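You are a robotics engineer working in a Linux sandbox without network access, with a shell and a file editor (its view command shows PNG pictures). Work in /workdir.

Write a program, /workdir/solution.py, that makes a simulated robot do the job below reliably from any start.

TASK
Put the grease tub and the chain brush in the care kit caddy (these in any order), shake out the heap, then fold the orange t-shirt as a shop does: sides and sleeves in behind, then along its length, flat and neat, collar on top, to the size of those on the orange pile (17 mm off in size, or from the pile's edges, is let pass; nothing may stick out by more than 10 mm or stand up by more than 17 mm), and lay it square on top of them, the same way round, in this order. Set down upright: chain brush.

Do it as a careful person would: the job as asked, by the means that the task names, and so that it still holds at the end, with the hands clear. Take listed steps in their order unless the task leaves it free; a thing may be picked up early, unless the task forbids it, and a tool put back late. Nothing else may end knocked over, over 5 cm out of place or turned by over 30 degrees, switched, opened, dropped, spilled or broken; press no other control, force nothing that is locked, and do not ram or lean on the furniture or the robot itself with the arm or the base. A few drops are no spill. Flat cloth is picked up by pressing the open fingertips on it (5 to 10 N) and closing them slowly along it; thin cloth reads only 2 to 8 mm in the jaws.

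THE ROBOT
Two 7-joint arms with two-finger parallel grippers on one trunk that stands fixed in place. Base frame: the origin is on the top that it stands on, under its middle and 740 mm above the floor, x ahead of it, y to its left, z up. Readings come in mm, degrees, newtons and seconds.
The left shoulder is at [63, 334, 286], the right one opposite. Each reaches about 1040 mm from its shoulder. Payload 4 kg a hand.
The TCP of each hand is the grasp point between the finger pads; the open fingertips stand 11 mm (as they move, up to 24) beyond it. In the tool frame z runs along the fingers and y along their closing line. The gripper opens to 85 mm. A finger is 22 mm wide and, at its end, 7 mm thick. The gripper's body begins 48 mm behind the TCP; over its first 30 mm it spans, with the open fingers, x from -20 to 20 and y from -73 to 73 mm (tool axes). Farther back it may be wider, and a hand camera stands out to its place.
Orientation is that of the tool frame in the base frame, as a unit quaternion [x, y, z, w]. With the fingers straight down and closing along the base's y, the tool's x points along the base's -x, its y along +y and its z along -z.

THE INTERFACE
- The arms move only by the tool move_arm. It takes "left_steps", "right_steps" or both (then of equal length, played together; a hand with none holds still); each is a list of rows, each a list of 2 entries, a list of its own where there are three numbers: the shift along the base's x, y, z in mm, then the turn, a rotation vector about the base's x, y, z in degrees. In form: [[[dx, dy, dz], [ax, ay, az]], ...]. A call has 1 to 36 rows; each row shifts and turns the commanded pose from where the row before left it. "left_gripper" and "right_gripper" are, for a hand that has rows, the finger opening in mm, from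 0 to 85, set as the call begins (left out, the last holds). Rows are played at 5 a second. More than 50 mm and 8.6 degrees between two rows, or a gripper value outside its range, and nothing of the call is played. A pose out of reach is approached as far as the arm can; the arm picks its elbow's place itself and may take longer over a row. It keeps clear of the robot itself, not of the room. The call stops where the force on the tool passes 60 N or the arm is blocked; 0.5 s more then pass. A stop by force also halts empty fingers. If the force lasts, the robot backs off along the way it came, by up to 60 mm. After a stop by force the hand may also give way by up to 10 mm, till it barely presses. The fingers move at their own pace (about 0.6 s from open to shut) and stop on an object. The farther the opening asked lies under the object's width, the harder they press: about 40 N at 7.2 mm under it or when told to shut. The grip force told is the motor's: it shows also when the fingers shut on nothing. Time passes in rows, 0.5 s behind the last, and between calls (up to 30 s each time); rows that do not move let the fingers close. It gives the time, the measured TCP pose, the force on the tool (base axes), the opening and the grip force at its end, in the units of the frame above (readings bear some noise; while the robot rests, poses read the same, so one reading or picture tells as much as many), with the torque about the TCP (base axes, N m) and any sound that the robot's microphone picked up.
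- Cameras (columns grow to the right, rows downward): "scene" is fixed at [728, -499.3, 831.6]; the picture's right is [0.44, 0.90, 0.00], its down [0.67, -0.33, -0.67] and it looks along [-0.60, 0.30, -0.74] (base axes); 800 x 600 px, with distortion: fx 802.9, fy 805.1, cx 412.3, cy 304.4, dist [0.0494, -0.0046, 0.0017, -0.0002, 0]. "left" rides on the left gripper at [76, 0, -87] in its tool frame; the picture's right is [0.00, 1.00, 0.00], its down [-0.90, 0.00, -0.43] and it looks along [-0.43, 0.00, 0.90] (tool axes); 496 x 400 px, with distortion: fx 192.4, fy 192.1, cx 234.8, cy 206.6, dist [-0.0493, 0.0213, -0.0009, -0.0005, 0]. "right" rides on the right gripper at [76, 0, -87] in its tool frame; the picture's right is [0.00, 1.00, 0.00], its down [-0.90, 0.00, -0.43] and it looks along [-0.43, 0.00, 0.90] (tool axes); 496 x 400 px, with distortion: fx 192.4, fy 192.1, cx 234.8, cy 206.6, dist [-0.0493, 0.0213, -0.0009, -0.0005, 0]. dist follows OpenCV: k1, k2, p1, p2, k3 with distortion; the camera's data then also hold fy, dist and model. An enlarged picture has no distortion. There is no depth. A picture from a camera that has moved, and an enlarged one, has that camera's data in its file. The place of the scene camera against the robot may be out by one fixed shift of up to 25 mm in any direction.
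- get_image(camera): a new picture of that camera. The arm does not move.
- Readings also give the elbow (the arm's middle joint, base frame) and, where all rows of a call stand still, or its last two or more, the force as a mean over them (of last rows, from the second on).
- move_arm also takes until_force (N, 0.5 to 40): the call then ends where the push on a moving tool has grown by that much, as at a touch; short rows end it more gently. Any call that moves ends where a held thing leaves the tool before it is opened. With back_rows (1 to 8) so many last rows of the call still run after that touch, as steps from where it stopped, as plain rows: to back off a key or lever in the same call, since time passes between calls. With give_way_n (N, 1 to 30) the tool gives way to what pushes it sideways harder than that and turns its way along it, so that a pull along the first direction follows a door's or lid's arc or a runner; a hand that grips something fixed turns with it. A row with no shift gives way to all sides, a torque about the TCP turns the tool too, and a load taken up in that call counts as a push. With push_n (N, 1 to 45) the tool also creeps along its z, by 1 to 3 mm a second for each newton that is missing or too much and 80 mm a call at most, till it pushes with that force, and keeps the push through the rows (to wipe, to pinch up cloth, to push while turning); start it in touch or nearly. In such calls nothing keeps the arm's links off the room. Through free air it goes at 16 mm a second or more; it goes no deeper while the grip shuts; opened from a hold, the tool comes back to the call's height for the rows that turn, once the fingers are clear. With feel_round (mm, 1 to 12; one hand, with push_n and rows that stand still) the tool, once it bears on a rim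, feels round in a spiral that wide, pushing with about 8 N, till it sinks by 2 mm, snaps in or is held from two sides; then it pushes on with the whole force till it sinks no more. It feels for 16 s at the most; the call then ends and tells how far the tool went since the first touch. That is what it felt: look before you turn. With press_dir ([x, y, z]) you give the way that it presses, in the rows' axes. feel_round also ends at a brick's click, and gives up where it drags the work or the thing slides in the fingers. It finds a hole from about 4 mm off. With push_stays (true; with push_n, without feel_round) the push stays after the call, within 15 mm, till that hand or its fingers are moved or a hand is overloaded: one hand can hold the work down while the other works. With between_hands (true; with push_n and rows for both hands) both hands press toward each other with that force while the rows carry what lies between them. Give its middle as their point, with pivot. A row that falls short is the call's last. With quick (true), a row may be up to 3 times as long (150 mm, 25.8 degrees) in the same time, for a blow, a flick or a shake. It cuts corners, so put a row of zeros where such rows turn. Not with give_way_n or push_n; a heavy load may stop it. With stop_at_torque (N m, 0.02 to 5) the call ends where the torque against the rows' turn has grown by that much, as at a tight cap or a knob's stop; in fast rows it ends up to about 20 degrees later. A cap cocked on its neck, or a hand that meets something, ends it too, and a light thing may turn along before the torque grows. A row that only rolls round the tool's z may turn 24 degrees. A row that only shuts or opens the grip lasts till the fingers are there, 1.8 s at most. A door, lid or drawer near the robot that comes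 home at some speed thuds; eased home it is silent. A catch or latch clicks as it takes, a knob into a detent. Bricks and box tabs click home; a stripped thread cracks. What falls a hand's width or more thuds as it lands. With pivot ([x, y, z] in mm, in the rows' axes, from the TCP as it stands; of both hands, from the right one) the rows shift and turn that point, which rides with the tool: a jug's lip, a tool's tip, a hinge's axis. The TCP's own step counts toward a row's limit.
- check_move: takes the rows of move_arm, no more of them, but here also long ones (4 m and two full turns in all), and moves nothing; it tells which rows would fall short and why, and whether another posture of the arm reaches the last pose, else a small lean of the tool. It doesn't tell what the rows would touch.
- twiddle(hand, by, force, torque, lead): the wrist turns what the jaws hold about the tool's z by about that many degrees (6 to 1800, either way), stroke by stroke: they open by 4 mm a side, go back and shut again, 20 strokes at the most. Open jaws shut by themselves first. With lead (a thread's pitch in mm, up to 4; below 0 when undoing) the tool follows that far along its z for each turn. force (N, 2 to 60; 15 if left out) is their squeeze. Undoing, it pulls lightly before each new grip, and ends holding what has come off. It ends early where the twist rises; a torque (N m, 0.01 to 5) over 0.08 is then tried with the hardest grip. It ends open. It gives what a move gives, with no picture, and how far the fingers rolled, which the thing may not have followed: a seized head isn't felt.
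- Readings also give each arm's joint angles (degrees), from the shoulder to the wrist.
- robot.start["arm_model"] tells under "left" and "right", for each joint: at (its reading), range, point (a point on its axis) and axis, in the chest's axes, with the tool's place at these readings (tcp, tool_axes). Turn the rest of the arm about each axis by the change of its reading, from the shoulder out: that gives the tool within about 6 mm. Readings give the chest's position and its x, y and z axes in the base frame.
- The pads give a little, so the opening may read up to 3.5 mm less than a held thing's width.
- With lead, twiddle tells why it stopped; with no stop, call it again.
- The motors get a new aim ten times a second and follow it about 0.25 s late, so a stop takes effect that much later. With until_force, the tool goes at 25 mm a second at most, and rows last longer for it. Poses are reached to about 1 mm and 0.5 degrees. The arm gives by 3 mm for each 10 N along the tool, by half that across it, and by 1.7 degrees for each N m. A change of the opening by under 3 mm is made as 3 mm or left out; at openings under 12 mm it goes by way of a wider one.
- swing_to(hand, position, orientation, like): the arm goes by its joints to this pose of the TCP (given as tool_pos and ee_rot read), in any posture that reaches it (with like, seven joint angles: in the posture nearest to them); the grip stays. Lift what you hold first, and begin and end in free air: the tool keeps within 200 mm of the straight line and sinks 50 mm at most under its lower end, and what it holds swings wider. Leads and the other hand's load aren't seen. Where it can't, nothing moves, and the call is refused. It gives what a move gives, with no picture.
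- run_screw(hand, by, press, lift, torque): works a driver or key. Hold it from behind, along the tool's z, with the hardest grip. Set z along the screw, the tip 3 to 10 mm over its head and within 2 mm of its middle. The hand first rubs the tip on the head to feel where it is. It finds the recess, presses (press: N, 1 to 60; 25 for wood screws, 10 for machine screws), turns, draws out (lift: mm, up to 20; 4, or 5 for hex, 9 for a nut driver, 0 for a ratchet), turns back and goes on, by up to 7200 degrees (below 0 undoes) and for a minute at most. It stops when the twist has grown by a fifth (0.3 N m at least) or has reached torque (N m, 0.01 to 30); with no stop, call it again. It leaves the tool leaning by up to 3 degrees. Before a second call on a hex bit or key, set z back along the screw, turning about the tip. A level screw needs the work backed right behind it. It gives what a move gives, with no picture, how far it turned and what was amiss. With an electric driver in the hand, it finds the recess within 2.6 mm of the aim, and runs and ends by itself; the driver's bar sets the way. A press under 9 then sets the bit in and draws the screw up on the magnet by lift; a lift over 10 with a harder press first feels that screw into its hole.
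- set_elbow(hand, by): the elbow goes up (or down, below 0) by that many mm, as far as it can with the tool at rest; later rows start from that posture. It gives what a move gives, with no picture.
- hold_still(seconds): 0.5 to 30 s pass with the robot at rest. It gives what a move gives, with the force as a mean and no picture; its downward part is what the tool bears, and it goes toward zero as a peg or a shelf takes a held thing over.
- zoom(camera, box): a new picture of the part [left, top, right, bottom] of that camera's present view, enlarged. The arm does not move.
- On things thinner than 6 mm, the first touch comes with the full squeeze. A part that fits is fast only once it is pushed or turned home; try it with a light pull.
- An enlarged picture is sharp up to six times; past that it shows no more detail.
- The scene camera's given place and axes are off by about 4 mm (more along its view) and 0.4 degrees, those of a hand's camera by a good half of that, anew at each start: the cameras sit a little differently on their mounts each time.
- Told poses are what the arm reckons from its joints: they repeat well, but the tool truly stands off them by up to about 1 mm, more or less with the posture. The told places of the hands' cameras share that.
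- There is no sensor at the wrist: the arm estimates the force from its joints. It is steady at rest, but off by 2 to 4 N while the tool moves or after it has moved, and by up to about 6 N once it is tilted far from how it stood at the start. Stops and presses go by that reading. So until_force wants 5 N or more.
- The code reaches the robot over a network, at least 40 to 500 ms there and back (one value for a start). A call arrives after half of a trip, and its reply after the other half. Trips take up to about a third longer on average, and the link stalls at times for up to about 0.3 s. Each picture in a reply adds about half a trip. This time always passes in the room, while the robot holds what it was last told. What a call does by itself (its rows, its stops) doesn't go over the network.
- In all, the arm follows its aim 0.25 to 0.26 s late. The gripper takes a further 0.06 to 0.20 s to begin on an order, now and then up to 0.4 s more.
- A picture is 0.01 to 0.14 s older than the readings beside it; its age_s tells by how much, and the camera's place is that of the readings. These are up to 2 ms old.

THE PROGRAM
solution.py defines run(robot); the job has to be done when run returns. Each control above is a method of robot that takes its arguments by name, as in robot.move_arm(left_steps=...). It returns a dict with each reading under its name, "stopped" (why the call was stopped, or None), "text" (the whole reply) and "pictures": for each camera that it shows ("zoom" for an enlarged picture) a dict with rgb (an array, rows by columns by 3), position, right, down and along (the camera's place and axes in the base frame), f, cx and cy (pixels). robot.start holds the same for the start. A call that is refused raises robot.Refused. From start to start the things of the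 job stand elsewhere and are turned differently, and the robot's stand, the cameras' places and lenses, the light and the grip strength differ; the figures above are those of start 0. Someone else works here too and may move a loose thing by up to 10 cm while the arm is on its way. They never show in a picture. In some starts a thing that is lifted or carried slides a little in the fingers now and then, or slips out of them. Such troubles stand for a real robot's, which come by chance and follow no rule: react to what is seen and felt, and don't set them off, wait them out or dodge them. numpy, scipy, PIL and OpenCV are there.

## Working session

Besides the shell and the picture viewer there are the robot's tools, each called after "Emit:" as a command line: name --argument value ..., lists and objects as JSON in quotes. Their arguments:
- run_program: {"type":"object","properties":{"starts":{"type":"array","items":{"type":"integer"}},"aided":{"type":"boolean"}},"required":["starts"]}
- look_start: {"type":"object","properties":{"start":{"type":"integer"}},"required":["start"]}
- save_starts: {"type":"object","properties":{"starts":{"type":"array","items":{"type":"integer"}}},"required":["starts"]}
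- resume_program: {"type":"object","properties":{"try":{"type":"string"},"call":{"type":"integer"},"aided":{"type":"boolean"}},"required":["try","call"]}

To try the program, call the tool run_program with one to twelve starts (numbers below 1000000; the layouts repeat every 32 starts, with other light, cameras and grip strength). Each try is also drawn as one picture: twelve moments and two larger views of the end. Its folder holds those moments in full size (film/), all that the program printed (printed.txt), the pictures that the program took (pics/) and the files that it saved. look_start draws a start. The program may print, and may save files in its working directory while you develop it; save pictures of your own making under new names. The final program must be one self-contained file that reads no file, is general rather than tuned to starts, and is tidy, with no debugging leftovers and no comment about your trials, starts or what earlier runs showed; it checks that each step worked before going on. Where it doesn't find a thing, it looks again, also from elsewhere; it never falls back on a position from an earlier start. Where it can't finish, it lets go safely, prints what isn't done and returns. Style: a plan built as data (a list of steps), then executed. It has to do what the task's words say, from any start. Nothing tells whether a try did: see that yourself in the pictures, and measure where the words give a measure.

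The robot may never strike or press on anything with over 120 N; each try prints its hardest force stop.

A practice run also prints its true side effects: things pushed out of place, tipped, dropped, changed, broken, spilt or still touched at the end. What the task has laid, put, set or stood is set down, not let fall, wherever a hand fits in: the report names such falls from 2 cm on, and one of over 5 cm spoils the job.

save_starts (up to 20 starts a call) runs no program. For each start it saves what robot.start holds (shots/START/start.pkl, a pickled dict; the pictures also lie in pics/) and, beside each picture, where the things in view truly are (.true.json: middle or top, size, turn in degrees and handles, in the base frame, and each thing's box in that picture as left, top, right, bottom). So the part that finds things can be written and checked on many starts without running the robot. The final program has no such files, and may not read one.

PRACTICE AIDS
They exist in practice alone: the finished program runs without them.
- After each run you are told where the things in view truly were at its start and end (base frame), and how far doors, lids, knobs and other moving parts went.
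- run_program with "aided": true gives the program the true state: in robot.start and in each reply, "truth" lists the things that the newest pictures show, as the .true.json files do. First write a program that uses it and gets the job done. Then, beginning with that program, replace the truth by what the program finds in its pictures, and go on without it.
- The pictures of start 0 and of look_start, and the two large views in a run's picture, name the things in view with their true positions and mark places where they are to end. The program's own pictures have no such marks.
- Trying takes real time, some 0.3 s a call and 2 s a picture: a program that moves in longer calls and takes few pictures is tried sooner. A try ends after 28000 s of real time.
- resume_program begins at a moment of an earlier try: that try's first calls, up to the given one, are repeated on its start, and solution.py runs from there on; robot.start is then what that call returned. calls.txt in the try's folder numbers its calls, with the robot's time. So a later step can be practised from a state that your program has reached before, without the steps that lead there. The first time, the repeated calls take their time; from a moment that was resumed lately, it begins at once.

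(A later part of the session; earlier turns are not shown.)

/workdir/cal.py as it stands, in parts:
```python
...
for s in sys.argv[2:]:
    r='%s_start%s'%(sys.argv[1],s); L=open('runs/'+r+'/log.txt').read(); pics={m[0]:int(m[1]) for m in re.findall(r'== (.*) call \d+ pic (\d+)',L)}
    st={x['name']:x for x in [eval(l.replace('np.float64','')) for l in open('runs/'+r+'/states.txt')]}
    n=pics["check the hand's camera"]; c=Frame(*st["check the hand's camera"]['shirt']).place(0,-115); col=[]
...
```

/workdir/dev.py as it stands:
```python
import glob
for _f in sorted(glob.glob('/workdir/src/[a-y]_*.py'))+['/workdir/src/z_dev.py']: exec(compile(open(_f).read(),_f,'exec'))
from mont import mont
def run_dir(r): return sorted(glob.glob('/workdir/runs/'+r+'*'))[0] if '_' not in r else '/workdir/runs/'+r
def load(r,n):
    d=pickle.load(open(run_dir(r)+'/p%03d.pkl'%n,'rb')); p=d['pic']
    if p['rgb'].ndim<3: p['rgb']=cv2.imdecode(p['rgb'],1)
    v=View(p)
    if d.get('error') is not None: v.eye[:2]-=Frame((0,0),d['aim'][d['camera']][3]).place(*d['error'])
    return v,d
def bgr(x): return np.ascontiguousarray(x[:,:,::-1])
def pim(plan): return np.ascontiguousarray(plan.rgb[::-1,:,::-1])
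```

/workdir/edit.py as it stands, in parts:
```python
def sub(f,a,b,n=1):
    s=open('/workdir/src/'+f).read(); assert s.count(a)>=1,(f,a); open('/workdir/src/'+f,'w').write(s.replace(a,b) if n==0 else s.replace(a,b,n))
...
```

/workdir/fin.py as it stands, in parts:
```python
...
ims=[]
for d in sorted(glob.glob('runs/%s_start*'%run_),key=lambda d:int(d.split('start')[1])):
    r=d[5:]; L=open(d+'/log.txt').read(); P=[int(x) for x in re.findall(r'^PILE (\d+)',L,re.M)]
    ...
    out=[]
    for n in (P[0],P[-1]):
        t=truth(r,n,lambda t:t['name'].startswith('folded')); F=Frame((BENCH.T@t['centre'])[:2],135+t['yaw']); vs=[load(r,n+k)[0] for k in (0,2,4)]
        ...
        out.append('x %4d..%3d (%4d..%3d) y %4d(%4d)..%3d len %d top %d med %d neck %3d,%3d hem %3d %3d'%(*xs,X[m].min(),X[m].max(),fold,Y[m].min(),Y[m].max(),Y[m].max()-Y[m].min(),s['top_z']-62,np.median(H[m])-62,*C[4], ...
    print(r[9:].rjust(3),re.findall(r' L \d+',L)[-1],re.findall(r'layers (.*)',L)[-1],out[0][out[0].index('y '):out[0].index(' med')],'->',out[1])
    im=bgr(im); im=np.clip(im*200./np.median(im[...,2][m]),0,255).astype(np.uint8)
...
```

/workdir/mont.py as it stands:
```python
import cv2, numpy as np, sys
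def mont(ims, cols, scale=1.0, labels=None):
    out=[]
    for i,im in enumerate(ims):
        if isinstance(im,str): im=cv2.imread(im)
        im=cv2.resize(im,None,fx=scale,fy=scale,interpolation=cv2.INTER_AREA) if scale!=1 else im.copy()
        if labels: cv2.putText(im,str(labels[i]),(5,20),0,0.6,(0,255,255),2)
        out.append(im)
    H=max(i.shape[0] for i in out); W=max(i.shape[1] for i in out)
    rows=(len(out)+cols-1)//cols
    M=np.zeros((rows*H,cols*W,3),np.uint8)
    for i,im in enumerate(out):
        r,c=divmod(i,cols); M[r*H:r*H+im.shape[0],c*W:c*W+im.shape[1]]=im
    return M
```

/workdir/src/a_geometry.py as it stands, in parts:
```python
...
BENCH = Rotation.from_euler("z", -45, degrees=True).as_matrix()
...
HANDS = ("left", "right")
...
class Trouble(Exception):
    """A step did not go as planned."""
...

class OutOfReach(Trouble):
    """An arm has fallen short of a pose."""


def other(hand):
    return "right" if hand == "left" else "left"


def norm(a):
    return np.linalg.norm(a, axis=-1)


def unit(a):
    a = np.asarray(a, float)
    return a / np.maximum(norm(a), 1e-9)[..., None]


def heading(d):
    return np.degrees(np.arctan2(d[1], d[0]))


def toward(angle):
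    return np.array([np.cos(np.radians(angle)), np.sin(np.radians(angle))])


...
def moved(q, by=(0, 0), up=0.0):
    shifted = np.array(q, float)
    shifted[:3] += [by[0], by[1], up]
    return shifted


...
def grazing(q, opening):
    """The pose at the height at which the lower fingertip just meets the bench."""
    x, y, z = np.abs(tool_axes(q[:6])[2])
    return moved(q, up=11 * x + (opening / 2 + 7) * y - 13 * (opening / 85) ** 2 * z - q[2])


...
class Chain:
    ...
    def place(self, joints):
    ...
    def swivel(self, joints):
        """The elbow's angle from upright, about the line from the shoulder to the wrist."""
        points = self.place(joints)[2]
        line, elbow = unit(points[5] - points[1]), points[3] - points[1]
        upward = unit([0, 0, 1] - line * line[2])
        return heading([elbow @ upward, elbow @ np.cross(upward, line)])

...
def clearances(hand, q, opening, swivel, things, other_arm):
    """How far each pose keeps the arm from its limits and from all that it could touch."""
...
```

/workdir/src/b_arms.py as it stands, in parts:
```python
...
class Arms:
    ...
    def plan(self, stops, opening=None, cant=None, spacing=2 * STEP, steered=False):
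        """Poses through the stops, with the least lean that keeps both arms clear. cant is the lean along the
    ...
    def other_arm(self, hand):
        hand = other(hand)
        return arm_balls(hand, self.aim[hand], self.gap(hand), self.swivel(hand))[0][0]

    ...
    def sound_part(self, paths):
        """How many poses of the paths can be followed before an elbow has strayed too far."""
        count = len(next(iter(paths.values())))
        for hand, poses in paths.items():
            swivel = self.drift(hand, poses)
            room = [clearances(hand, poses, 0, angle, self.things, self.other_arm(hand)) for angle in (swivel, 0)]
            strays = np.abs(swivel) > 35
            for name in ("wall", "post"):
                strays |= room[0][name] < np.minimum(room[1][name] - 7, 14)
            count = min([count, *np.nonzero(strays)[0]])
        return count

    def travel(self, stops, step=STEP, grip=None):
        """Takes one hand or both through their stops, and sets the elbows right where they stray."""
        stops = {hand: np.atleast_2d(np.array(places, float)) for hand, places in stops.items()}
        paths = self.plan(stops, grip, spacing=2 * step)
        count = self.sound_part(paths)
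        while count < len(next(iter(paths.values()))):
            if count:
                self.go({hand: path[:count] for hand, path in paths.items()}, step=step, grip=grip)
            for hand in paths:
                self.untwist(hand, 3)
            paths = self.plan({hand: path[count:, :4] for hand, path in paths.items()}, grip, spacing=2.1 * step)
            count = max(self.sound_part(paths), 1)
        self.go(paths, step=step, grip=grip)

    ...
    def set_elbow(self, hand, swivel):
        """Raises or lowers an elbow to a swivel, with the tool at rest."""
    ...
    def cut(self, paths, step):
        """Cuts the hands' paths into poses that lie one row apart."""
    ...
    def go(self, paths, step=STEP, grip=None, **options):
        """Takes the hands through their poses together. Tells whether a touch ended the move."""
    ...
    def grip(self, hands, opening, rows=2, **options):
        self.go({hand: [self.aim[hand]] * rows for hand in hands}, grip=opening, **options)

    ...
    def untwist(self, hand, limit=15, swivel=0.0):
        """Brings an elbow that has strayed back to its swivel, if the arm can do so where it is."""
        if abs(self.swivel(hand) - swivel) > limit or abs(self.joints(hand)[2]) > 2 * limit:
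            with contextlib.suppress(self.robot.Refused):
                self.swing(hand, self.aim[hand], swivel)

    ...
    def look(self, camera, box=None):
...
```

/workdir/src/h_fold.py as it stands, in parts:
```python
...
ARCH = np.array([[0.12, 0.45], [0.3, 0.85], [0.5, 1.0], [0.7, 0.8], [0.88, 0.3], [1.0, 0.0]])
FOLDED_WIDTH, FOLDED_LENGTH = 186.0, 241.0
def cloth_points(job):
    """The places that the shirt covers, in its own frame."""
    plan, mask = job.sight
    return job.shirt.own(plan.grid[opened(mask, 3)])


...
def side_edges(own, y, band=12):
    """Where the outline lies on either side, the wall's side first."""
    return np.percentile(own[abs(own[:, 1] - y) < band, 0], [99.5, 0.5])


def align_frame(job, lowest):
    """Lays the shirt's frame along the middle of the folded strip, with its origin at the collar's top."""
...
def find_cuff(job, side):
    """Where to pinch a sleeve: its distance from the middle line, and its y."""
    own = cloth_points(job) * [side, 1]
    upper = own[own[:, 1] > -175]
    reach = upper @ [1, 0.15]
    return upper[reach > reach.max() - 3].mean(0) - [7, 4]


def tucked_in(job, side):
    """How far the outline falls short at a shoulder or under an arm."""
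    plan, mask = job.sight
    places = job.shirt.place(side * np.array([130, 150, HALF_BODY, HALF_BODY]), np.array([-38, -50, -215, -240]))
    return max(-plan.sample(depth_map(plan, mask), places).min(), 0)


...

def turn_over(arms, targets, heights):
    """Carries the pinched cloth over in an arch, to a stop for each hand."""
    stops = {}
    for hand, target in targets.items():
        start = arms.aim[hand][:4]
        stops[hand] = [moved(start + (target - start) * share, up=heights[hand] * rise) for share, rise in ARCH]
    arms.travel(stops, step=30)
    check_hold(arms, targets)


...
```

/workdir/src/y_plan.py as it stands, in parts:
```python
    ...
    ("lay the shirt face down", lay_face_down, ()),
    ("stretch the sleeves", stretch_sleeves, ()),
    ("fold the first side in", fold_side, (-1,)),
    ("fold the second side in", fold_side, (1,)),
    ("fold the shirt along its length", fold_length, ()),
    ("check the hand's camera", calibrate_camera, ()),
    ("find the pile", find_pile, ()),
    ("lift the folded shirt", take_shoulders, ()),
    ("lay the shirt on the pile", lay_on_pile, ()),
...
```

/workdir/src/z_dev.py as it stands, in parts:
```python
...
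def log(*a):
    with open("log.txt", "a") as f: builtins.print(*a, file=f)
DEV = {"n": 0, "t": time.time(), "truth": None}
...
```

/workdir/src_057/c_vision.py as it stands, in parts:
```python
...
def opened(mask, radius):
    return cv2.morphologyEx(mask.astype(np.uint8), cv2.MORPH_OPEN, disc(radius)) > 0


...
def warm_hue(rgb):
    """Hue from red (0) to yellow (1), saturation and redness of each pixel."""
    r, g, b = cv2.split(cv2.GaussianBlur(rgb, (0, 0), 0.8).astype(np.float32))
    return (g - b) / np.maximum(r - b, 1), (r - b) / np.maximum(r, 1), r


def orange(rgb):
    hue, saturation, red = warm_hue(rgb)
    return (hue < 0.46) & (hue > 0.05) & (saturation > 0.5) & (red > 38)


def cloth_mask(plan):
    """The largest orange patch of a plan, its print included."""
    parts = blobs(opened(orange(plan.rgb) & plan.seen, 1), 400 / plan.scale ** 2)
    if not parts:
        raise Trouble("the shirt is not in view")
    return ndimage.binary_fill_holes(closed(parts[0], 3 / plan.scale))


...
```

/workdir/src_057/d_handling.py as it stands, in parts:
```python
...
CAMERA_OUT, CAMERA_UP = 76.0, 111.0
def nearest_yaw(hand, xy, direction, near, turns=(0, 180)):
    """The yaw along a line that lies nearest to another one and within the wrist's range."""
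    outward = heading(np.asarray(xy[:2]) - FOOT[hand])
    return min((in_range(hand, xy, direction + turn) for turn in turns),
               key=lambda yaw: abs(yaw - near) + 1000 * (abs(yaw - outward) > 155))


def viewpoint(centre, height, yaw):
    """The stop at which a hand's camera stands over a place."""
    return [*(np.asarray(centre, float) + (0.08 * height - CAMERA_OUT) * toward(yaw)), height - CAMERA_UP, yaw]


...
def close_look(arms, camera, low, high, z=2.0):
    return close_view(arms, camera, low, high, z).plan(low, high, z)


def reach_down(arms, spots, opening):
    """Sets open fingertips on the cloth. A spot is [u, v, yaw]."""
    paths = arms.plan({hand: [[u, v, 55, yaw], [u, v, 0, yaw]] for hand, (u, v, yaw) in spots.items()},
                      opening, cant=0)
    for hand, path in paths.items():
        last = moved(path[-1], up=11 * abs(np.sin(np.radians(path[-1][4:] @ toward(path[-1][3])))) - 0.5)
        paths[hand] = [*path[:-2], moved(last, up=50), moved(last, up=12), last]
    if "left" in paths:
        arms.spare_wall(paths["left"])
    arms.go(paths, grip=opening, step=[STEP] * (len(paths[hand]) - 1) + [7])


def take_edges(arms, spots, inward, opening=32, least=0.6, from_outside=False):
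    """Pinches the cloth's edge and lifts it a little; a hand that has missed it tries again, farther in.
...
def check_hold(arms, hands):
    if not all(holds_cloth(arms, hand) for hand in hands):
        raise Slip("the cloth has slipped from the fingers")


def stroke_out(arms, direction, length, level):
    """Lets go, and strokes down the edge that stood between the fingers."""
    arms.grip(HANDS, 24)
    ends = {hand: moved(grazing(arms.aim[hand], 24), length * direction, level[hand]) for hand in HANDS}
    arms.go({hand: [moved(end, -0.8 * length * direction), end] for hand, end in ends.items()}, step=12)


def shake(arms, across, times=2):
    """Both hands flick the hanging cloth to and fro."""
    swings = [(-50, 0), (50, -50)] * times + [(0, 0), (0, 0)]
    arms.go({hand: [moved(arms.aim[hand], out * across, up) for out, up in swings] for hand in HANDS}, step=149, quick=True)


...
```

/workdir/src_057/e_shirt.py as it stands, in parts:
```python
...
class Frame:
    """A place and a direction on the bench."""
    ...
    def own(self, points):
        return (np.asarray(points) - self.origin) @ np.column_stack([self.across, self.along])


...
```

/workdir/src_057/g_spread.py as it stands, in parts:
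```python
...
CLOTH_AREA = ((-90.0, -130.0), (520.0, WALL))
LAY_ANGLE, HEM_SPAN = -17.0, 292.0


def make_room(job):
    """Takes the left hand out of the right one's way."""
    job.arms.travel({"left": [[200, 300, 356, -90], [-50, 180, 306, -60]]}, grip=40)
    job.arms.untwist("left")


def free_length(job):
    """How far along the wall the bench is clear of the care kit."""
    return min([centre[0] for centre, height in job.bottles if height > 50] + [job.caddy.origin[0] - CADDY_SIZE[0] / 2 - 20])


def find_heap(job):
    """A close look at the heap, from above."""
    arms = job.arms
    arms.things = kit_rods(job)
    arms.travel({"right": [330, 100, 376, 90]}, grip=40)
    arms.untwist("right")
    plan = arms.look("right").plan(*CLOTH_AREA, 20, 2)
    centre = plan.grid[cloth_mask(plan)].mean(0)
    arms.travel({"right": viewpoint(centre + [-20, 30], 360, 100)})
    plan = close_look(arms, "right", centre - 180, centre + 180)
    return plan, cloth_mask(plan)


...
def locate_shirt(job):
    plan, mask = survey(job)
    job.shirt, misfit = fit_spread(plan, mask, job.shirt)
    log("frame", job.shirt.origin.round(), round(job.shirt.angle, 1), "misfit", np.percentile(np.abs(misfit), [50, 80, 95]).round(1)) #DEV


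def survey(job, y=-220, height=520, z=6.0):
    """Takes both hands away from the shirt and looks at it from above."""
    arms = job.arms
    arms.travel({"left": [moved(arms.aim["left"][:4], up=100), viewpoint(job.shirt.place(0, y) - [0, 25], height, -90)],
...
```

View /workdir/v/a.png

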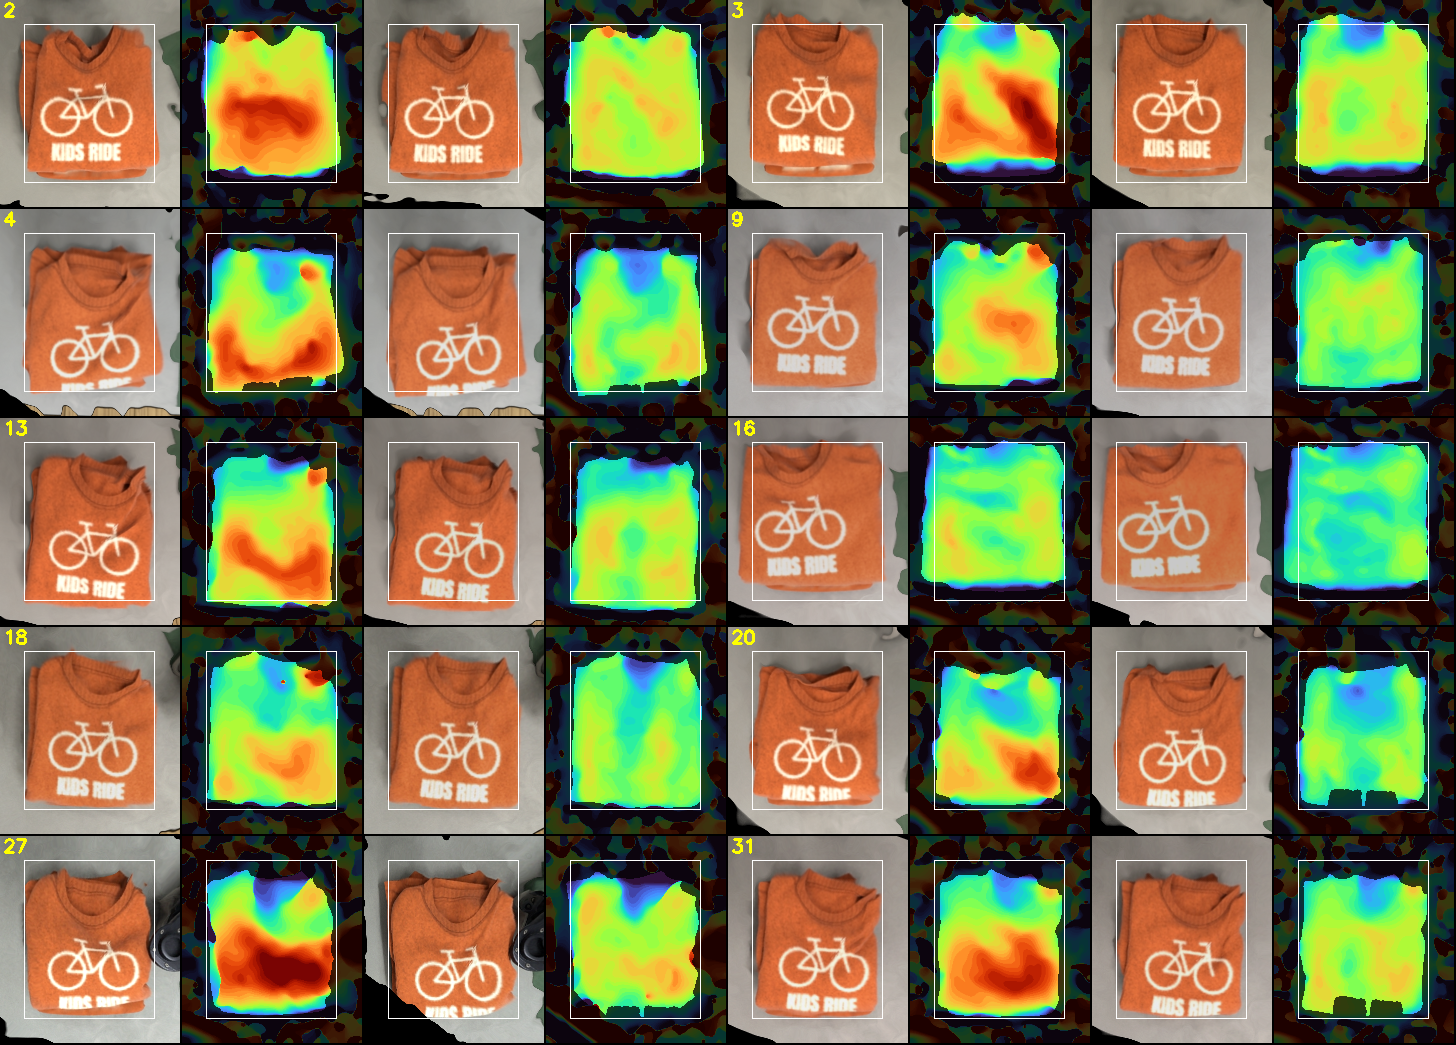

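```bash
cd /workdir && sed -e 's/for n in (P\[0\],P\[-1\]):/for n in (P[1],P[-1]):/' -e "s/out\[0\]\[out\[0\].index('y '):out\[0\].index(' med')\]/out[0]+'\\\\n'+' '*16/" fin.py > fin2.py && python3 fin2.py 059 2>/dev/null | grep -v TROUBLE | cut -c1-140
```

```text
  1  L 257 2.1 7.6 x -100.. 87 (-110.. 91) y -116(-118).. 92 len 210 top 41 med 23 neck -34, 46 hem  82  63
                 -> x -105.. 86 (-113.. 88) y -108(-116).. 95 len 211 top 40 med 26 neck -34, 59 hem  82  63
  4  L 243 6.8 7.2 x  -89.. 93 ( -90.. 96) y -114(-115)..113 len 228 top 33 med 23 neck -10,109 hem  49  56
                 -> x  -88.. 92 ( -90.. 93) y -119(-121)..110 len 231 top 34 med 23 neck -11,105 hem  49  52
  5  L 256 5.9 6.4 x  -75.. 93 ( -89..104) y -134(-139).. 96 len 235 top 41 med 23 neck -29, 47 hem  39 -48
                 -> x  -72.. 93 ( -87..104) y -126(-139)..101 len 240 top 47 med 23 neck -30, 73 hem  37 -49
  8  L 248 4.8 7.8 x  -98.. 75 (-110.. 79) y -139(-139)..103 len 242 top 36 med 21 neck -13,102 hem -30  29
                 -> x  -97.. 74 (-107.. 80) y -139(-139).. 94 len 233 top 38 med 20 neck  -6, 97 hem -32  22
 11  L 252 7.3 7.3 x  -80.. 94 ( -85.. 99) y -116(-117)..127 len 244 top 39 med 18 neck   6,122 hem  61  51
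                 -> x  -82.. 96 ( -86..102) y -115(-117)..134 len 251 top 28 med 18 neck   9,121 hem  62  48
 13  L 253 4.9 7.3 x  -93.. 79 (-105.. 86) y -123(-130)..110 len 240 top 41 med 27 neck -28,109 hem -27  35
                 -> x  -91.. 80 (-104.. 86) y -127(-139)..109 len 248 top 40 med 26 neck -27,107 hem -28  35
 19  L 251 5.5 8.8 x  -88.. 71 ( -94.. 83) y -124(-133).. 97 len 230 top 43 med 24 neck  -9, 75 hem  -6  47
                 -> x  -88.. 73 ( -92.. 83) y -121(-126)..124 len 250 top 40 med 23 neck  -7,122 hem  -4  47
 21  L 253 7.7 7.3 x -124.. -6 (-124.. 40) y   13( -56)..140 len 196 top 33 med 21 neck -18,132 hem  47  81
                 -> x -124..-39 (-124.. 28) y   17( -63)..123 len 186 top 32 med 21 neck -36,131 hem  48  75
 23  L 245 7.1 6.3 x  -95.. 76 (-104.. 84) y  -73( -78)..140 len 218 top 40 med 20 neck  -9, 65 hem 134 131
                 -> x  -95.. 80 (-102.. 84) y  -78( -89)..140 len 229 top 40 med 20 neck  -8, 63 hem 134 131
```

```bash
cd /workdir && for r in 059_start0 059_start16 057_start0 057_start16 057_start3; do echo $r; awk '/^shoulders/{f=1} /^layers/{f=0} f' runs/$r/log.txt | grep " l " | tail -7 | sed -n '1,2p;7p' | cut -c1-170; python3 - <<E
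from dev import *
S={x['name']:x for x in [eval(l.replace('np.float64','')) for l in open('runs/$r/states.txt')]}
s=S['lift the folded shirt']; F=Frame(*s['shirt']); print([(F.own(c).round().tolist(),h) for c,h in s['bottles']])
E
done; python3 - <<'E'
from dev import *
import json
P=[]
for s in range(32):
    for f in glob.glob('shots/%d/pics/*.true.json'%s):
        T=json.load(open(f)); T=T if isinstance(T,list) else T.get('things',T)
        t=[t for t in T if t['name']=='orange t-shirt']
        if t: P.append((BENCH.T@t[0]['centre'])[:2]); break
print(np.round(P).min(0),np.round(P).max(0),len(P))
E
```

```text
059_start0
#126 l  6 r 18 t273.5 [293, 65, 21, -106, 37, 0] e1.3 F [-1, -1, 5] gap 85.1  sw3 q 78 43 -4 124 127 30 -54 TIGHT {'things': (3, 6)}
#127 l  1 r 10 t274.8 [287, 67, 20, -106, 37, 0] e0.8 F [1, -1, 4] gap 70.9  sw4 q 78 43 -5 125 127 31 -55 TIGHT {'things': (9, 0)}
#132 l  1 r 16 t281.7 [261, 75, 11, -106, 38, 0] e2.6 F [2, -2, 6] gap 0.0  sw6 q 78 44 -7 130 131 37 -62 
[([-5.0, 11.0], 98), ([-67.0, 31.0], 98), ([-304.0, 98.0], 20), ([-260.0, 84.0], 20)]
059_start16
#133 l  6 r 15 t271.6 [303, 69, 28, -104, 45, 0] e1.7 F [-1, -1, 9] gap 84.9  sw0 q 84 46 0 128 -41 -40 107 TIGHT {'things': (2, 6)}
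#134 l  1 r 11 t272.8 [298, 71, 26, -104, 45, 0] e1.8 F [0, -1, 8] gap 71.1  sw0 q 84 46 0 129 -41 -42 106 TIGHT {'things': (7, 0)}
#139 l  1 r 20 t279.1 [270, 78, 12, -104, 46, 0] e2.2 F [1, -2, 7] gap 0.0  sw2 q 85 49 -1 134 -39 -49 101 TIGHT {'post': (9, 1)}
[([-14.0, 16.0], 98), ([-74.0, 41.0], 98), ([-309.0, 125.0], 20), ([-264.0, 108.0], 20)]
057_start0
#143 l  3 r  2 t308.8 [285, 85, 40, -101, 0, 0] e0.3 F [0, 0, -1] gap 67.6  sw0 q 67 43 0 91 0 45 79 
#144 l  5 r  9 t310.5 [284, 85, 0, -101, -1, 0] e8.1 F [-3, 0, 14] gap 69.5  sw1 q 66 47 0 91 0 41 78 TIGHT {'things': (-1, 5)}
#149 l  1 r 17 t317.1 [264, 89, 9, -101, 1, 0] e11.2 F [4, 1, 17] gap 8.0  sw1 q 67 44 0 97 1 37 77 
[([-17.0, 22.0], 98), ([-77.0, 43.0], 98), ([-313.0, 114.0], 20), ([-268.0, 99.0], 20)]
057_start16
#141 l  3 r  2 t307.8 [281, 101, 39, -104, 0, 0] e0.9 F [0, 0, 3] gap 66.0  sw0 q 65 42 0 93 0 44 84 
#142 l  5 r 10 t309.8 [282, 101, 1, -104, 0, 0] e8.4 F [-4, 2, 18] gap 63.6  sw0 q 65 46 1 93 -1 40 85 TIGHT {'things': (0, 5)}
#147 l  1 r 19 t316.1 [260, 108, 8, -104, 1, 0] e8.8 F [2, 3, 14] gap 6.9  sw0 q 66 43 1 99 0 36 84 
[([-45.0, 27.0], 98), ([-106.0, 48.0], 98), ([-347.0, 115.0], 20), ([-301.0, 102.0], 20)]
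057_start3
#142 l  4 r  3 t339.1 [284, 87, 40, -105, 0, 0] e0.3 F [-2, 1, 0] gap 64.4  sw1 q 66 43 0 91 0 45 82 
#143 l  5 r 11 t340.9 [285, 87, 0, -105, 0, 0] e7.7 F [-2, 2, 16] gap 65.5  sw0 q 66 47 0 92 0 41 83 TIGHT {'things': (0, 5)}
#148 l  1 r 18 t348.8 [264, 93, 8, -105, 1, 0] e9.6 F [1, 2, 14] gap 6.7  sw0 q 66 44 0 97 0 37 82 
[([-25.0, 19.0], 98), ([-87.0, 40.0], 98), ([-323.0, 107.0], 20), ([-278.0, 93.0], 20)]
[150. 208.] [368. 272.] 32
```

```bash
cd /workdir && cat > gate.py <<'E'
from dev import *
import sys,re
class J: pass
for run_ in sys.argv[1:]:
  for d in sorted(glob.glob('runs/%s_start*'%run_),key=lambda d:int(d.split('start')[1])):
    L=open(d+'/log.txt').read(); st={s['name']:s for s in [eval(l.replace('np.float64','')) for l in open(d+'/states.txt')]}
    pics={m[0]:int(m[1]) for m in re.findall(r'== (.*) call \d+ pic (\d+)',L)}; out=[d[5:].replace('_start',':')]
    out+=[' '.join('%.0f'%float(x) for x in m.split()[1:]) for m in re.findall(r'misfit \[(.*)\]',L)]
    def sight(name):
        j=J(); j.shirt=Frame(*st[name]['shirt']); plan=load(d[5:],pics[name])[0].plan(np.add(CLOTH_AREA[0],[-60,0]),CLOTH_AREA[1],6); j.sight=plan,cloth_mask(plan); return j
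    if 'stretch the sleeves' in pics:
        j=sight('stretch the sleeves'); p,m=j.sight; out.append('A%d print%d'%(m.sum()/1000,(m&~orange(p.rgb)).sum()))
    if 'fold the second side in' in pics:
        own=cloth_points(sight('fold the second side in')); out.append('s1 %d %d'%tuple(-own[k,0].min() for k in (own[:,1]>-200,own[:,1]<-330)))
    if 'fold the shirt along its length' in pics:
        j=sight('fold the shirt along its length'); own=cloth_points(j); out.append('s2 %d %d'%tuple(own[k,0].max() for k in (own[:,1]>-200,own[:,1]<-330))); out.append('far %d'%-own[:,0].min())
    print(' | '.join(out))
E
python3 gate.py 056 057 059
```

```text
056:1 | 2 3 | 3 4 | A138 print3 | s1 98 101 | s2 90 90 | far 89
056:7 | 3 6 | 3 6 | A133 print9 | s1 91 100 | s2 101 101 | far 84
056:10 | 1 3 | 3 4 | A140 print16 | s1 99 99 | s2 85 90 | far 91
056:11 | 5 7 | 2 4 | A138 print5 | s1 87 94 | s2 105 96 | far 83
056:15 | 4 4 | 3 4 | A138 print13 | s1 80 96 | s2 98 94 | far 83
056:17 | 3 6 | 2 3 | A136 print7 | s1 97 97 | s2 93 101 | far 90
056:19 | 2 2 | 2 2 | A137 print1 | s1 96 96 | s2 96 103 | far 90
056:22 | 10 19 | 2 3 | A127 print5 | s1 95 102 | s2 89 86 | far 91
056:24 | 6 11 | 2 8 | A134 print14 | s1 88 101 | s2 97 86 | far 100
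056:27 | 5 10 | 3 4 | A133 print23 | s1 88 97 | s2 85 89 | far 88
056:28 | 6 16 | 3 4 | A130 print9 | s1 92 99 | s2 87 93 | far 90
056:31 | 3 6 | A136 print6
057:0 | 3 4 | 2 5 | A135 print1 | s1 104 107 | s2 80 86 | far 96
057:2 | 2 4 | 3 4 | A139 print6 | s1 97 103 | s2 96 100 | far 90
057:3 | 4 7 | 3 6 | A134 print4 | s1 99 104 | s2 98 100 | far 93
057:4 | 8 13 | 6 8 | A134 print6 | s1 102 110 | s2 85 81 | far 106
057:9 | 5 9 | 3 4 | A130 print2 | s1 108 102 | s2 85 93 | far 98
057:13 | 2 3 | 3 4 | A140 print7 | s1 106 98 | s2 79 91 | far 97
057:16 | 3 6 | 4 6 | A134 print6 | s1 87 101 | s2 125 115 | far 89
057:18 | 1 3 | 2 3 | A138 print9 | s1 103 106 | s2 85 88 | far 98
057:20 | 11 17 | 5 8 | A131 print8 | s1 102 112 | s2 88 83 | far 105
057:21 | 3 6 | 3 4 | A133 print9 | s1 103 110
057:27 | 2 5 | 3 4 | A135 print11 | s1 101 97 | s2 81 94 | far 104
057:31 | 2 2 | 3 5 | A140 print5 | s1 108 106 | s2 79 84 | far 98
059:0 | 4 6 | 3 6 | A132 print6 | s1 96 101 | s2 88 72 | far 102
059:1 | 5 7 | 4 5 | A130 print7 | s1 104 103 | s2 93 98 | far 96
059:4 | 4 14 | 3 13 | A132 print3 | s1 107 106 | s2 84 87 | far 99
059:5 | 2 3 | 3 4 | A137 print6 | s1 97 97 | s2 85 90 | far 100
059:8 | 5 9 | 3 5 | A129 print5 | s1 104 105 | s2 84 87 | far 104
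059:11 | 1 3 | 2 3 | A139 print5 | s1 101 96 | s2 94 101 | far 89
059:12 | 2 2 | 3 4 | A138 print5
059:13 | 2 3 | 3 5 | A137 print4 | s1 107 102 | s2 75 80 | far 109
059:16 | 3 7 | 2 3 | A134 print3 | s1 94 91 | s2 99 106 | far 94
059:19 | 8 15 | 3 4 | A132 print4 | s1 102 97 | s2 92 102 | far 94
059:21 | 5 10 | 3 6 | A134 print8 | s1 104 101 | s2 82 88 | far 105
059:23 | 3 5 | 3 7 | A139 print2 | s1 103 101 | s2 91 88 | far 92
```

```bash
cd /workdir && cp -r src src_059 && cat edit.py && cat > e60.py <<'E'
from edit import *
# ---- arms
sub('b_arms.py','''            room = [clearances(hand, poses, 0, angle, self.things, self.other_arm(hand)) for angle in (swivel, 0)]
''','''            room = [clearances(hand, poses, 0, angle, self.things, self.other_arm(hand)) for angle in (swivel, 0)]
''')
sub('b_arms.py','''        stops = {hand: np.atleast_2d(np.array(places, float)) for hand, places in stops.items()}
        paths = self.plan(stops, grip, spacing=2 * step)
''','''        stops = {hand: np.atleast_2d(np.array(places, float)) for hand, places in stops.items()}
        if "left" in stops and self.swivel("left") > 14 and self.aim["left"][2] < 60:
            self.set_elbow("left", 0)
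        paths = self.plan(stops, grip, spacing=2 * step)
''')
# ---- handling
sub('d_handling.py','''def reach_down(''','''def find_cloth(arms, hand, viewpoints, area, z):
    """The middle of the orange cloth in a part of the bench, sought from one viewpoint after the other."""
    for stop in viewpoints:
        arms.travel({hand: stop}, grip=40)
        arms.untwist(hand)
        plan = arms.look(hand).plan(*area, z, 2)
        with contextlib.suppress(Trouble):
            return plan.grid[cloth_mask(plan)].mean(0)
    raise Trouble("no orange cloth is in view")


def reach_down(''')
cut('d_handling.py','def stroke_out(','def shake(','''def stroke_out(arms, direction, length, levels):
    """Lets go, and strokes down the edge that stood between the fingers."""
    arms.grip(levels, 24)
    ends = {hand: moved(grazing(arms.aim[hand], 24), length * direction, level) for hand, level in levels.items()}
    arms.go({hand: [moved(end, -0.8 * length * direction), end] for hand, end in ends.items()}, step=12)


def tug(arms, edge, outward, by, level, near_yaw):
    """The left hand pinches an edge of the folded shirt and draws it outward."""
    spot = edge - 9 * outward
    yaw = nearest_yaw("left", spot, heading(outward) + 90, near_yaw)
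    arms.travel({"left": [*spot, level + 65, yaw]}, grip=38)
    low = arms.plan({"left": [[*spot, level, yaw]]}, 38, cant=0)["left"][-1]
    arms.go({"left": [moved(low, up=60), moved(grazing(low, 38), up=level)]}, step=13)
    for gap in (28, 18, 0):
        arms.go({"left": moved(arms.aim["left"], -5 * outward)}, grip=gap)
    with contextlib.suppress(Slip):
        arms.go({"left": [moved(arms.aim["left"], up=8), moved(arms.aim["left"], by * outward, 8)]}, step=6)
    arms.grip(["left"], 26)
    arms.go({"left": [moved(arms.aim["left"], 14 * outward, 4), moved(arms.aim["left"], 14 * outward, 65)]}, step=12)


''')
# ---- spreading
cut('g_spread.py','def make_room(','def free_length(','''def check_camera(job):
    """Looks at the heap twice from one place, with the left hand turned half round: what differs is its camera's error."""
    arms = job.arms
    heap = find_cloth(arms, "left", [viewpoint(place, 460, -90) for place in HEAP_VIEWS], CLOTH_AREA, 20)
    centre, seen = np.clip(heap, [120, 150], [290, 250]), []
    for yaw in (-100, 80):
        arms.travel({"left": [*(centre - CAMERA_OUT * toward(yaw)), 420 - CAMERA_UP, yaw]})
        seen.append(warm_hue(close_look(arms, "left", centre - 140, centre + 140, 10).rgb)[1])
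    match = cv2.matchTemplate(seen[0], seen[1][20:-20, 20:-20], cv2.TM_CCOEFF_NORMED)
    _, score, _, peak = cv2.minMaxLoc(match)
    log("camera error", Frame((20, 20), -100).own(peak).round(1) / 2, round(score, 3)) #DEV
    if score > 0.9:
        arms.camera_error["left"] += Frame((20, 20), -100).own(peak) / 2


def make_room(job):
    """Takes the left hand out of the right one's way."""
    job.arms.travel({"left": [[200, 300, 356, -90], [-50, 180, 306, -60]]}, grip=40)
    job.arms.untwist("left")


''')
sub('g_spread.py','''LAY_ANGLE, HEM_SPAN''','''HEAP_VIEWS = ((240, 200), (130, 230), (340, 150))
LAY_ANGLE, HEM_SPAN''')
sub('g_spread.py','''    arms.travel({"right": [330, 100, 376, 90]}, grip=40)
    arms.untwist("right")
    plan = arms.look("right").plan(*CLOTH_AREA, 20, 2)
    centre = plan.grid[cloth_mask(plan)].mean(0)
''','''    centre = find_cloth(arms, "right", [viewpoint(np.add(place, (90, -60)), 487, 90) for place in HEAP_VIEWS], CLOTH_AREA, 20)
''')
sub('g_spread.py','''np.percentile(np.abs(misfit), [50, 80, 95]).round(1)) #DEV
''','''np.percentile(np.abs(misfit), [50, 80, 95]).round(1)) #DEV
    if np.percentile(np.abs(misfit), 80) > 25 or mask.sum() < 110000:
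        raise Spoilt("the shirt does not lie spread out")
    if np.sum(mask & ~orange(plan.rgb)) > 900:
        raise Spoilt("the shirt lies face up")
''')
sub('a_geometry.py','''class OutOfReach(''','''class Spoilt(Trouble):
    """The shirt lies so that it has to be shaken out anew."""


class OutOfReach(''')
# ---- folding
cut('h_fold.py','def turn_over(',None,'''def arch(start, end, height):
    return [moved(start + (end - start) * share, up=height * rise) for share, rise in ARCH]


def turn_over(arms, ends, steepness, spare, play):
    """Carries the pinched cloth over in an arch, to a stop for each hand. Shortly before it is laid down, spare tells
    for each hand how much too far out the crease lies; if that is over the play, the cloth is lifted and carried farther."""
    starts, first = {hand: arms.aim[hand][:4].copy() for hand in ends}, 0
    for last_pass in (False, False, True):
        spans = {hand: end[:2] - starts[hand][:2] for hand, end in ends.items()}
        ways = {hand: arch(starts[hand], end, steepness[hand] * norm(spans[hand]) / 2) for hand, end in ends.items()}
        arms.travel({hand: way[first:-1] for hand, way in ways.items()}, step=30)
        check_hold(arms, ends)
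        excess = {hand: np.clip(spare(hand), 0, 25) for hand in ends}
        if last_pass or max(excess.values()) < play:
            break
        arms.travel({hand: way[3:1:-1] for hand, way in ways.items()}, step=30)
        ends, first = {hand: moved(end, 2 * excess[hand] * unit(spans[hand])) for hand, end in ends.items()}, 2
    arms.travel({hand: way[-1] for hand, way in ways.items()}, step=30)


def seen_by(job, hand, y, level):
    """The places of the shirt, in its own frame, that a hand's camera sees round a point of its middle line."""
    centre = job.shirt.place(0, y)
    plan = job.arms.look(hand).plan(centre - 190, centre + 190, level)
    return job.shirt.own(plan.grid[opened(orange(plan.rgb) & plan.seen, 2)])


def loose_parts(job, side):
    """Where to pinch the hem's corner and the sleeve on one side, as far as they still lie outside."""
    own = cloth_points(job) * [side, 1]
    outside, grips = own[own[:, 0] > 132], {}
    if np.sum(outside[:, 1] < -350) > 100:
        hem = np.percentile(own[(own[:, 0] > 110) & (own[:, 0] < 140), 1], 0.3)
        grips["left"] = np.array([side_edges(own, hem + 22)[0] - 6, hem + 18])
    if np.sum(outside[:, 1] > -175) > 300:
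        grips["right"] = find_cuff(job, side)
    return grips


def fold_side(job, side):
    """Folds one side with its sleeve in over the back."""
    arms, shirt, second = job.arms, job.shirt, side > 0
    if job.sight is None:
        survey(job)
    grips = loose_parts(job, side)
    if not grips:
        return
    own = cloth_points(job) * [side, 1]
    rows = {"left": (own[:, 1].min() + 55, 30), "right": (-110, 50)}
    creases = {"left": (side_edges(own, *rows["left"]).sum() + FOLDED_WIDTH) / 2, "right": FOLDED_WIDTH / 2}
    if second:
        creases = {hand: side_edges(own, *rows[hand])[1] + FOLDED_WIDTH for hand in HANDS}
    log("grips", side, np.round(list(grips.values())).tolist(), np.round(list(creases.values())), round(tucked_in(job, side))) #DEV

    def spare(hand):
        edges = side_edges(seen_by(job, hand, rows[hand][0], 10) * [side, 1], *rows[hand])
        log("crease", side, hand, edges.round(), (edges[0] - creases[hand]).round()) #DEV
        return edges[0] - creases[hand] - 5

    spots = {hand: (*shirt.place(side * x, y), shirt.angle) for hand, (x, y) in grips.items()}
    arms.travel({hand: [u, v, 130, yaw] for hand, (u, v, yaw) in spots.items()})
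    take_edges(arms, spots, {hand: -side * shirt.across for hand in spots}, least=1.2)
    allowance = {"left": 17, "right": 11} if second else {"left": 15, "right": 8}
    levels = {"left": 12, "right": 21 if second else 15}
    ends = {hand: np.array([*shirt.place(side * (2 * creases[hand] - x + allowance[hand]), y), levels[hand], shirt.angle])
            for hand, (x, y) in grips.items()}
    try:
        turn_over(arms, ends, {"left": 0.9, "right": 0.75}, spare, 9)
    except Slip:
        arms.travel({hand: [moved(end, up=20), end] for hand, end in ends.items()}, step=30)
    stroke_out(arms, -side * shirt.across, 22, {hand: levels[hand] for hand in ends})
    survey(job)
    log("crease after", side, [(side_edges(cloth_points(job) * [side, 1], *rows[hand]) - [creases[hand], 0]).round().tolist() for hand in HANDS]) #DEV
    if loose_parts(job, side):
        raise Trouble("a part of that side still lies outside")


def fold_length(job):
    """Folds the hem up to the shoulders."""
    if job.sight is None:
        survey(job)
    if cloth_points(job)[:, 1].min() > -300:
        return
    own = align_frame(job, -390)
    arms, shirt = job.arms, job.shirt
    widths = [np.ptp(side_edges(own, y)) for y in range(-390, -50, 40)]
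    if max(widths) > FOLDED_WIDTH + 45 or min(widths) < FOLDED_WIDTH - 45:
        raise Spoilt("the folded sides do not run straight")
    grips = {hand: (x, own[abs(own[:, 0] - x) < 10, 1].min() + 9) for hand, x in zip(HANDS, side_edges(own, -395, 20) + [-16, 16])}
    hem = np.mean([y for x, y in grips.values()])
    log("grips", np.round(list(grips.values())).tolist(), "widths", np.round(widths)) #DEV

    def spare(hand):
        seen = seen_by(job, hand, -130, 15) * [1 if hand == "left" else -1, 1]
        fold = np.median([seen[abs(seen[:, 0] - x) < 4, 1].min(initial=-200) for x in range(30, 75, 5)])
        top = np.clip(seen[:, 1].max(initial=0), 0, 20)
        log("fold", hand, fold.round(), "top", seen[:, 1].max().round()) #DEV
        return top - fold - FOLDED_LENGTH

    yaws = {"left": shirt.angle + 90, "right": shirt.angle + 270}
    spots = {hand: (*shirt.place(x, y), yaws[hand]) for hand, (x, y) in grips.items()}
    arms.travel({"left": [[60, 330, 250, -20], [*spots["left"][:2], 100, yaws["left"]]],
                 "right": [[250, 80, 250, 130], [*spots["right"][:2], 100, yaws["right"]]]})
    take_edges(arms, spots, {hand: shirt.along for hand in HANDS}, 44, from_outside=True)
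    goals = {"left": -95, "right": -105}
    try:
        turn_over(arms, {hand: np.array([*shirt.place(x, goals[hand] + hem - y), 26, yaws[hand]]) for hand, (x, y) in grips.items()},
                  {hand: DEV["steep"] for hand in HANDS}, spare, 3)
    except Slip:
        arms.travel({hand: arch(arms.aim[hand][:4], np.array([u, v, 12, yaw]), 80) for hand, (u, v, yaw) in spots.items()}, step=30)
        raise
    stroke_out(arms, shirt.along, 30, {hand: 29 for hand in HANDS})
    arms.travel({"left": [moved(arms.aim["left"][:4], up=90), [*shirt.place(100, -200), 250, 0]],
                 "right": [moved(arms.aim["right"][:4], up=130), [380, 0, 260, 120]]})
''')
E
grep -n "def cut" -A8 edit.py
```

```text
def sub(f,a,b,n=1):
    s=open('/workdir/src/'+f).read(); assert s.count(a)>=1,(f,a); open('/workdir/src/'+f,'w').write(s.replace(a,b) if n==0 else s.replace(a,b,n))
def cut(f,a,b,new=''):
    s=open('/workdir/src/'+f).read(); i=s.index(a); j=s.index(b,i) if b else len(s); open('/workdir/src/'+f,'w').write(s[:i]+new+s[j:])
3:def cut(f,a,b,new=''):
4-    s=open('/workdir/src/'+f).read(); i=s.index(a); j=s.index(b,i) if b else len(s); open('/workdir/src/'+f,'w').write(s[:i]+new+s[j:])
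```

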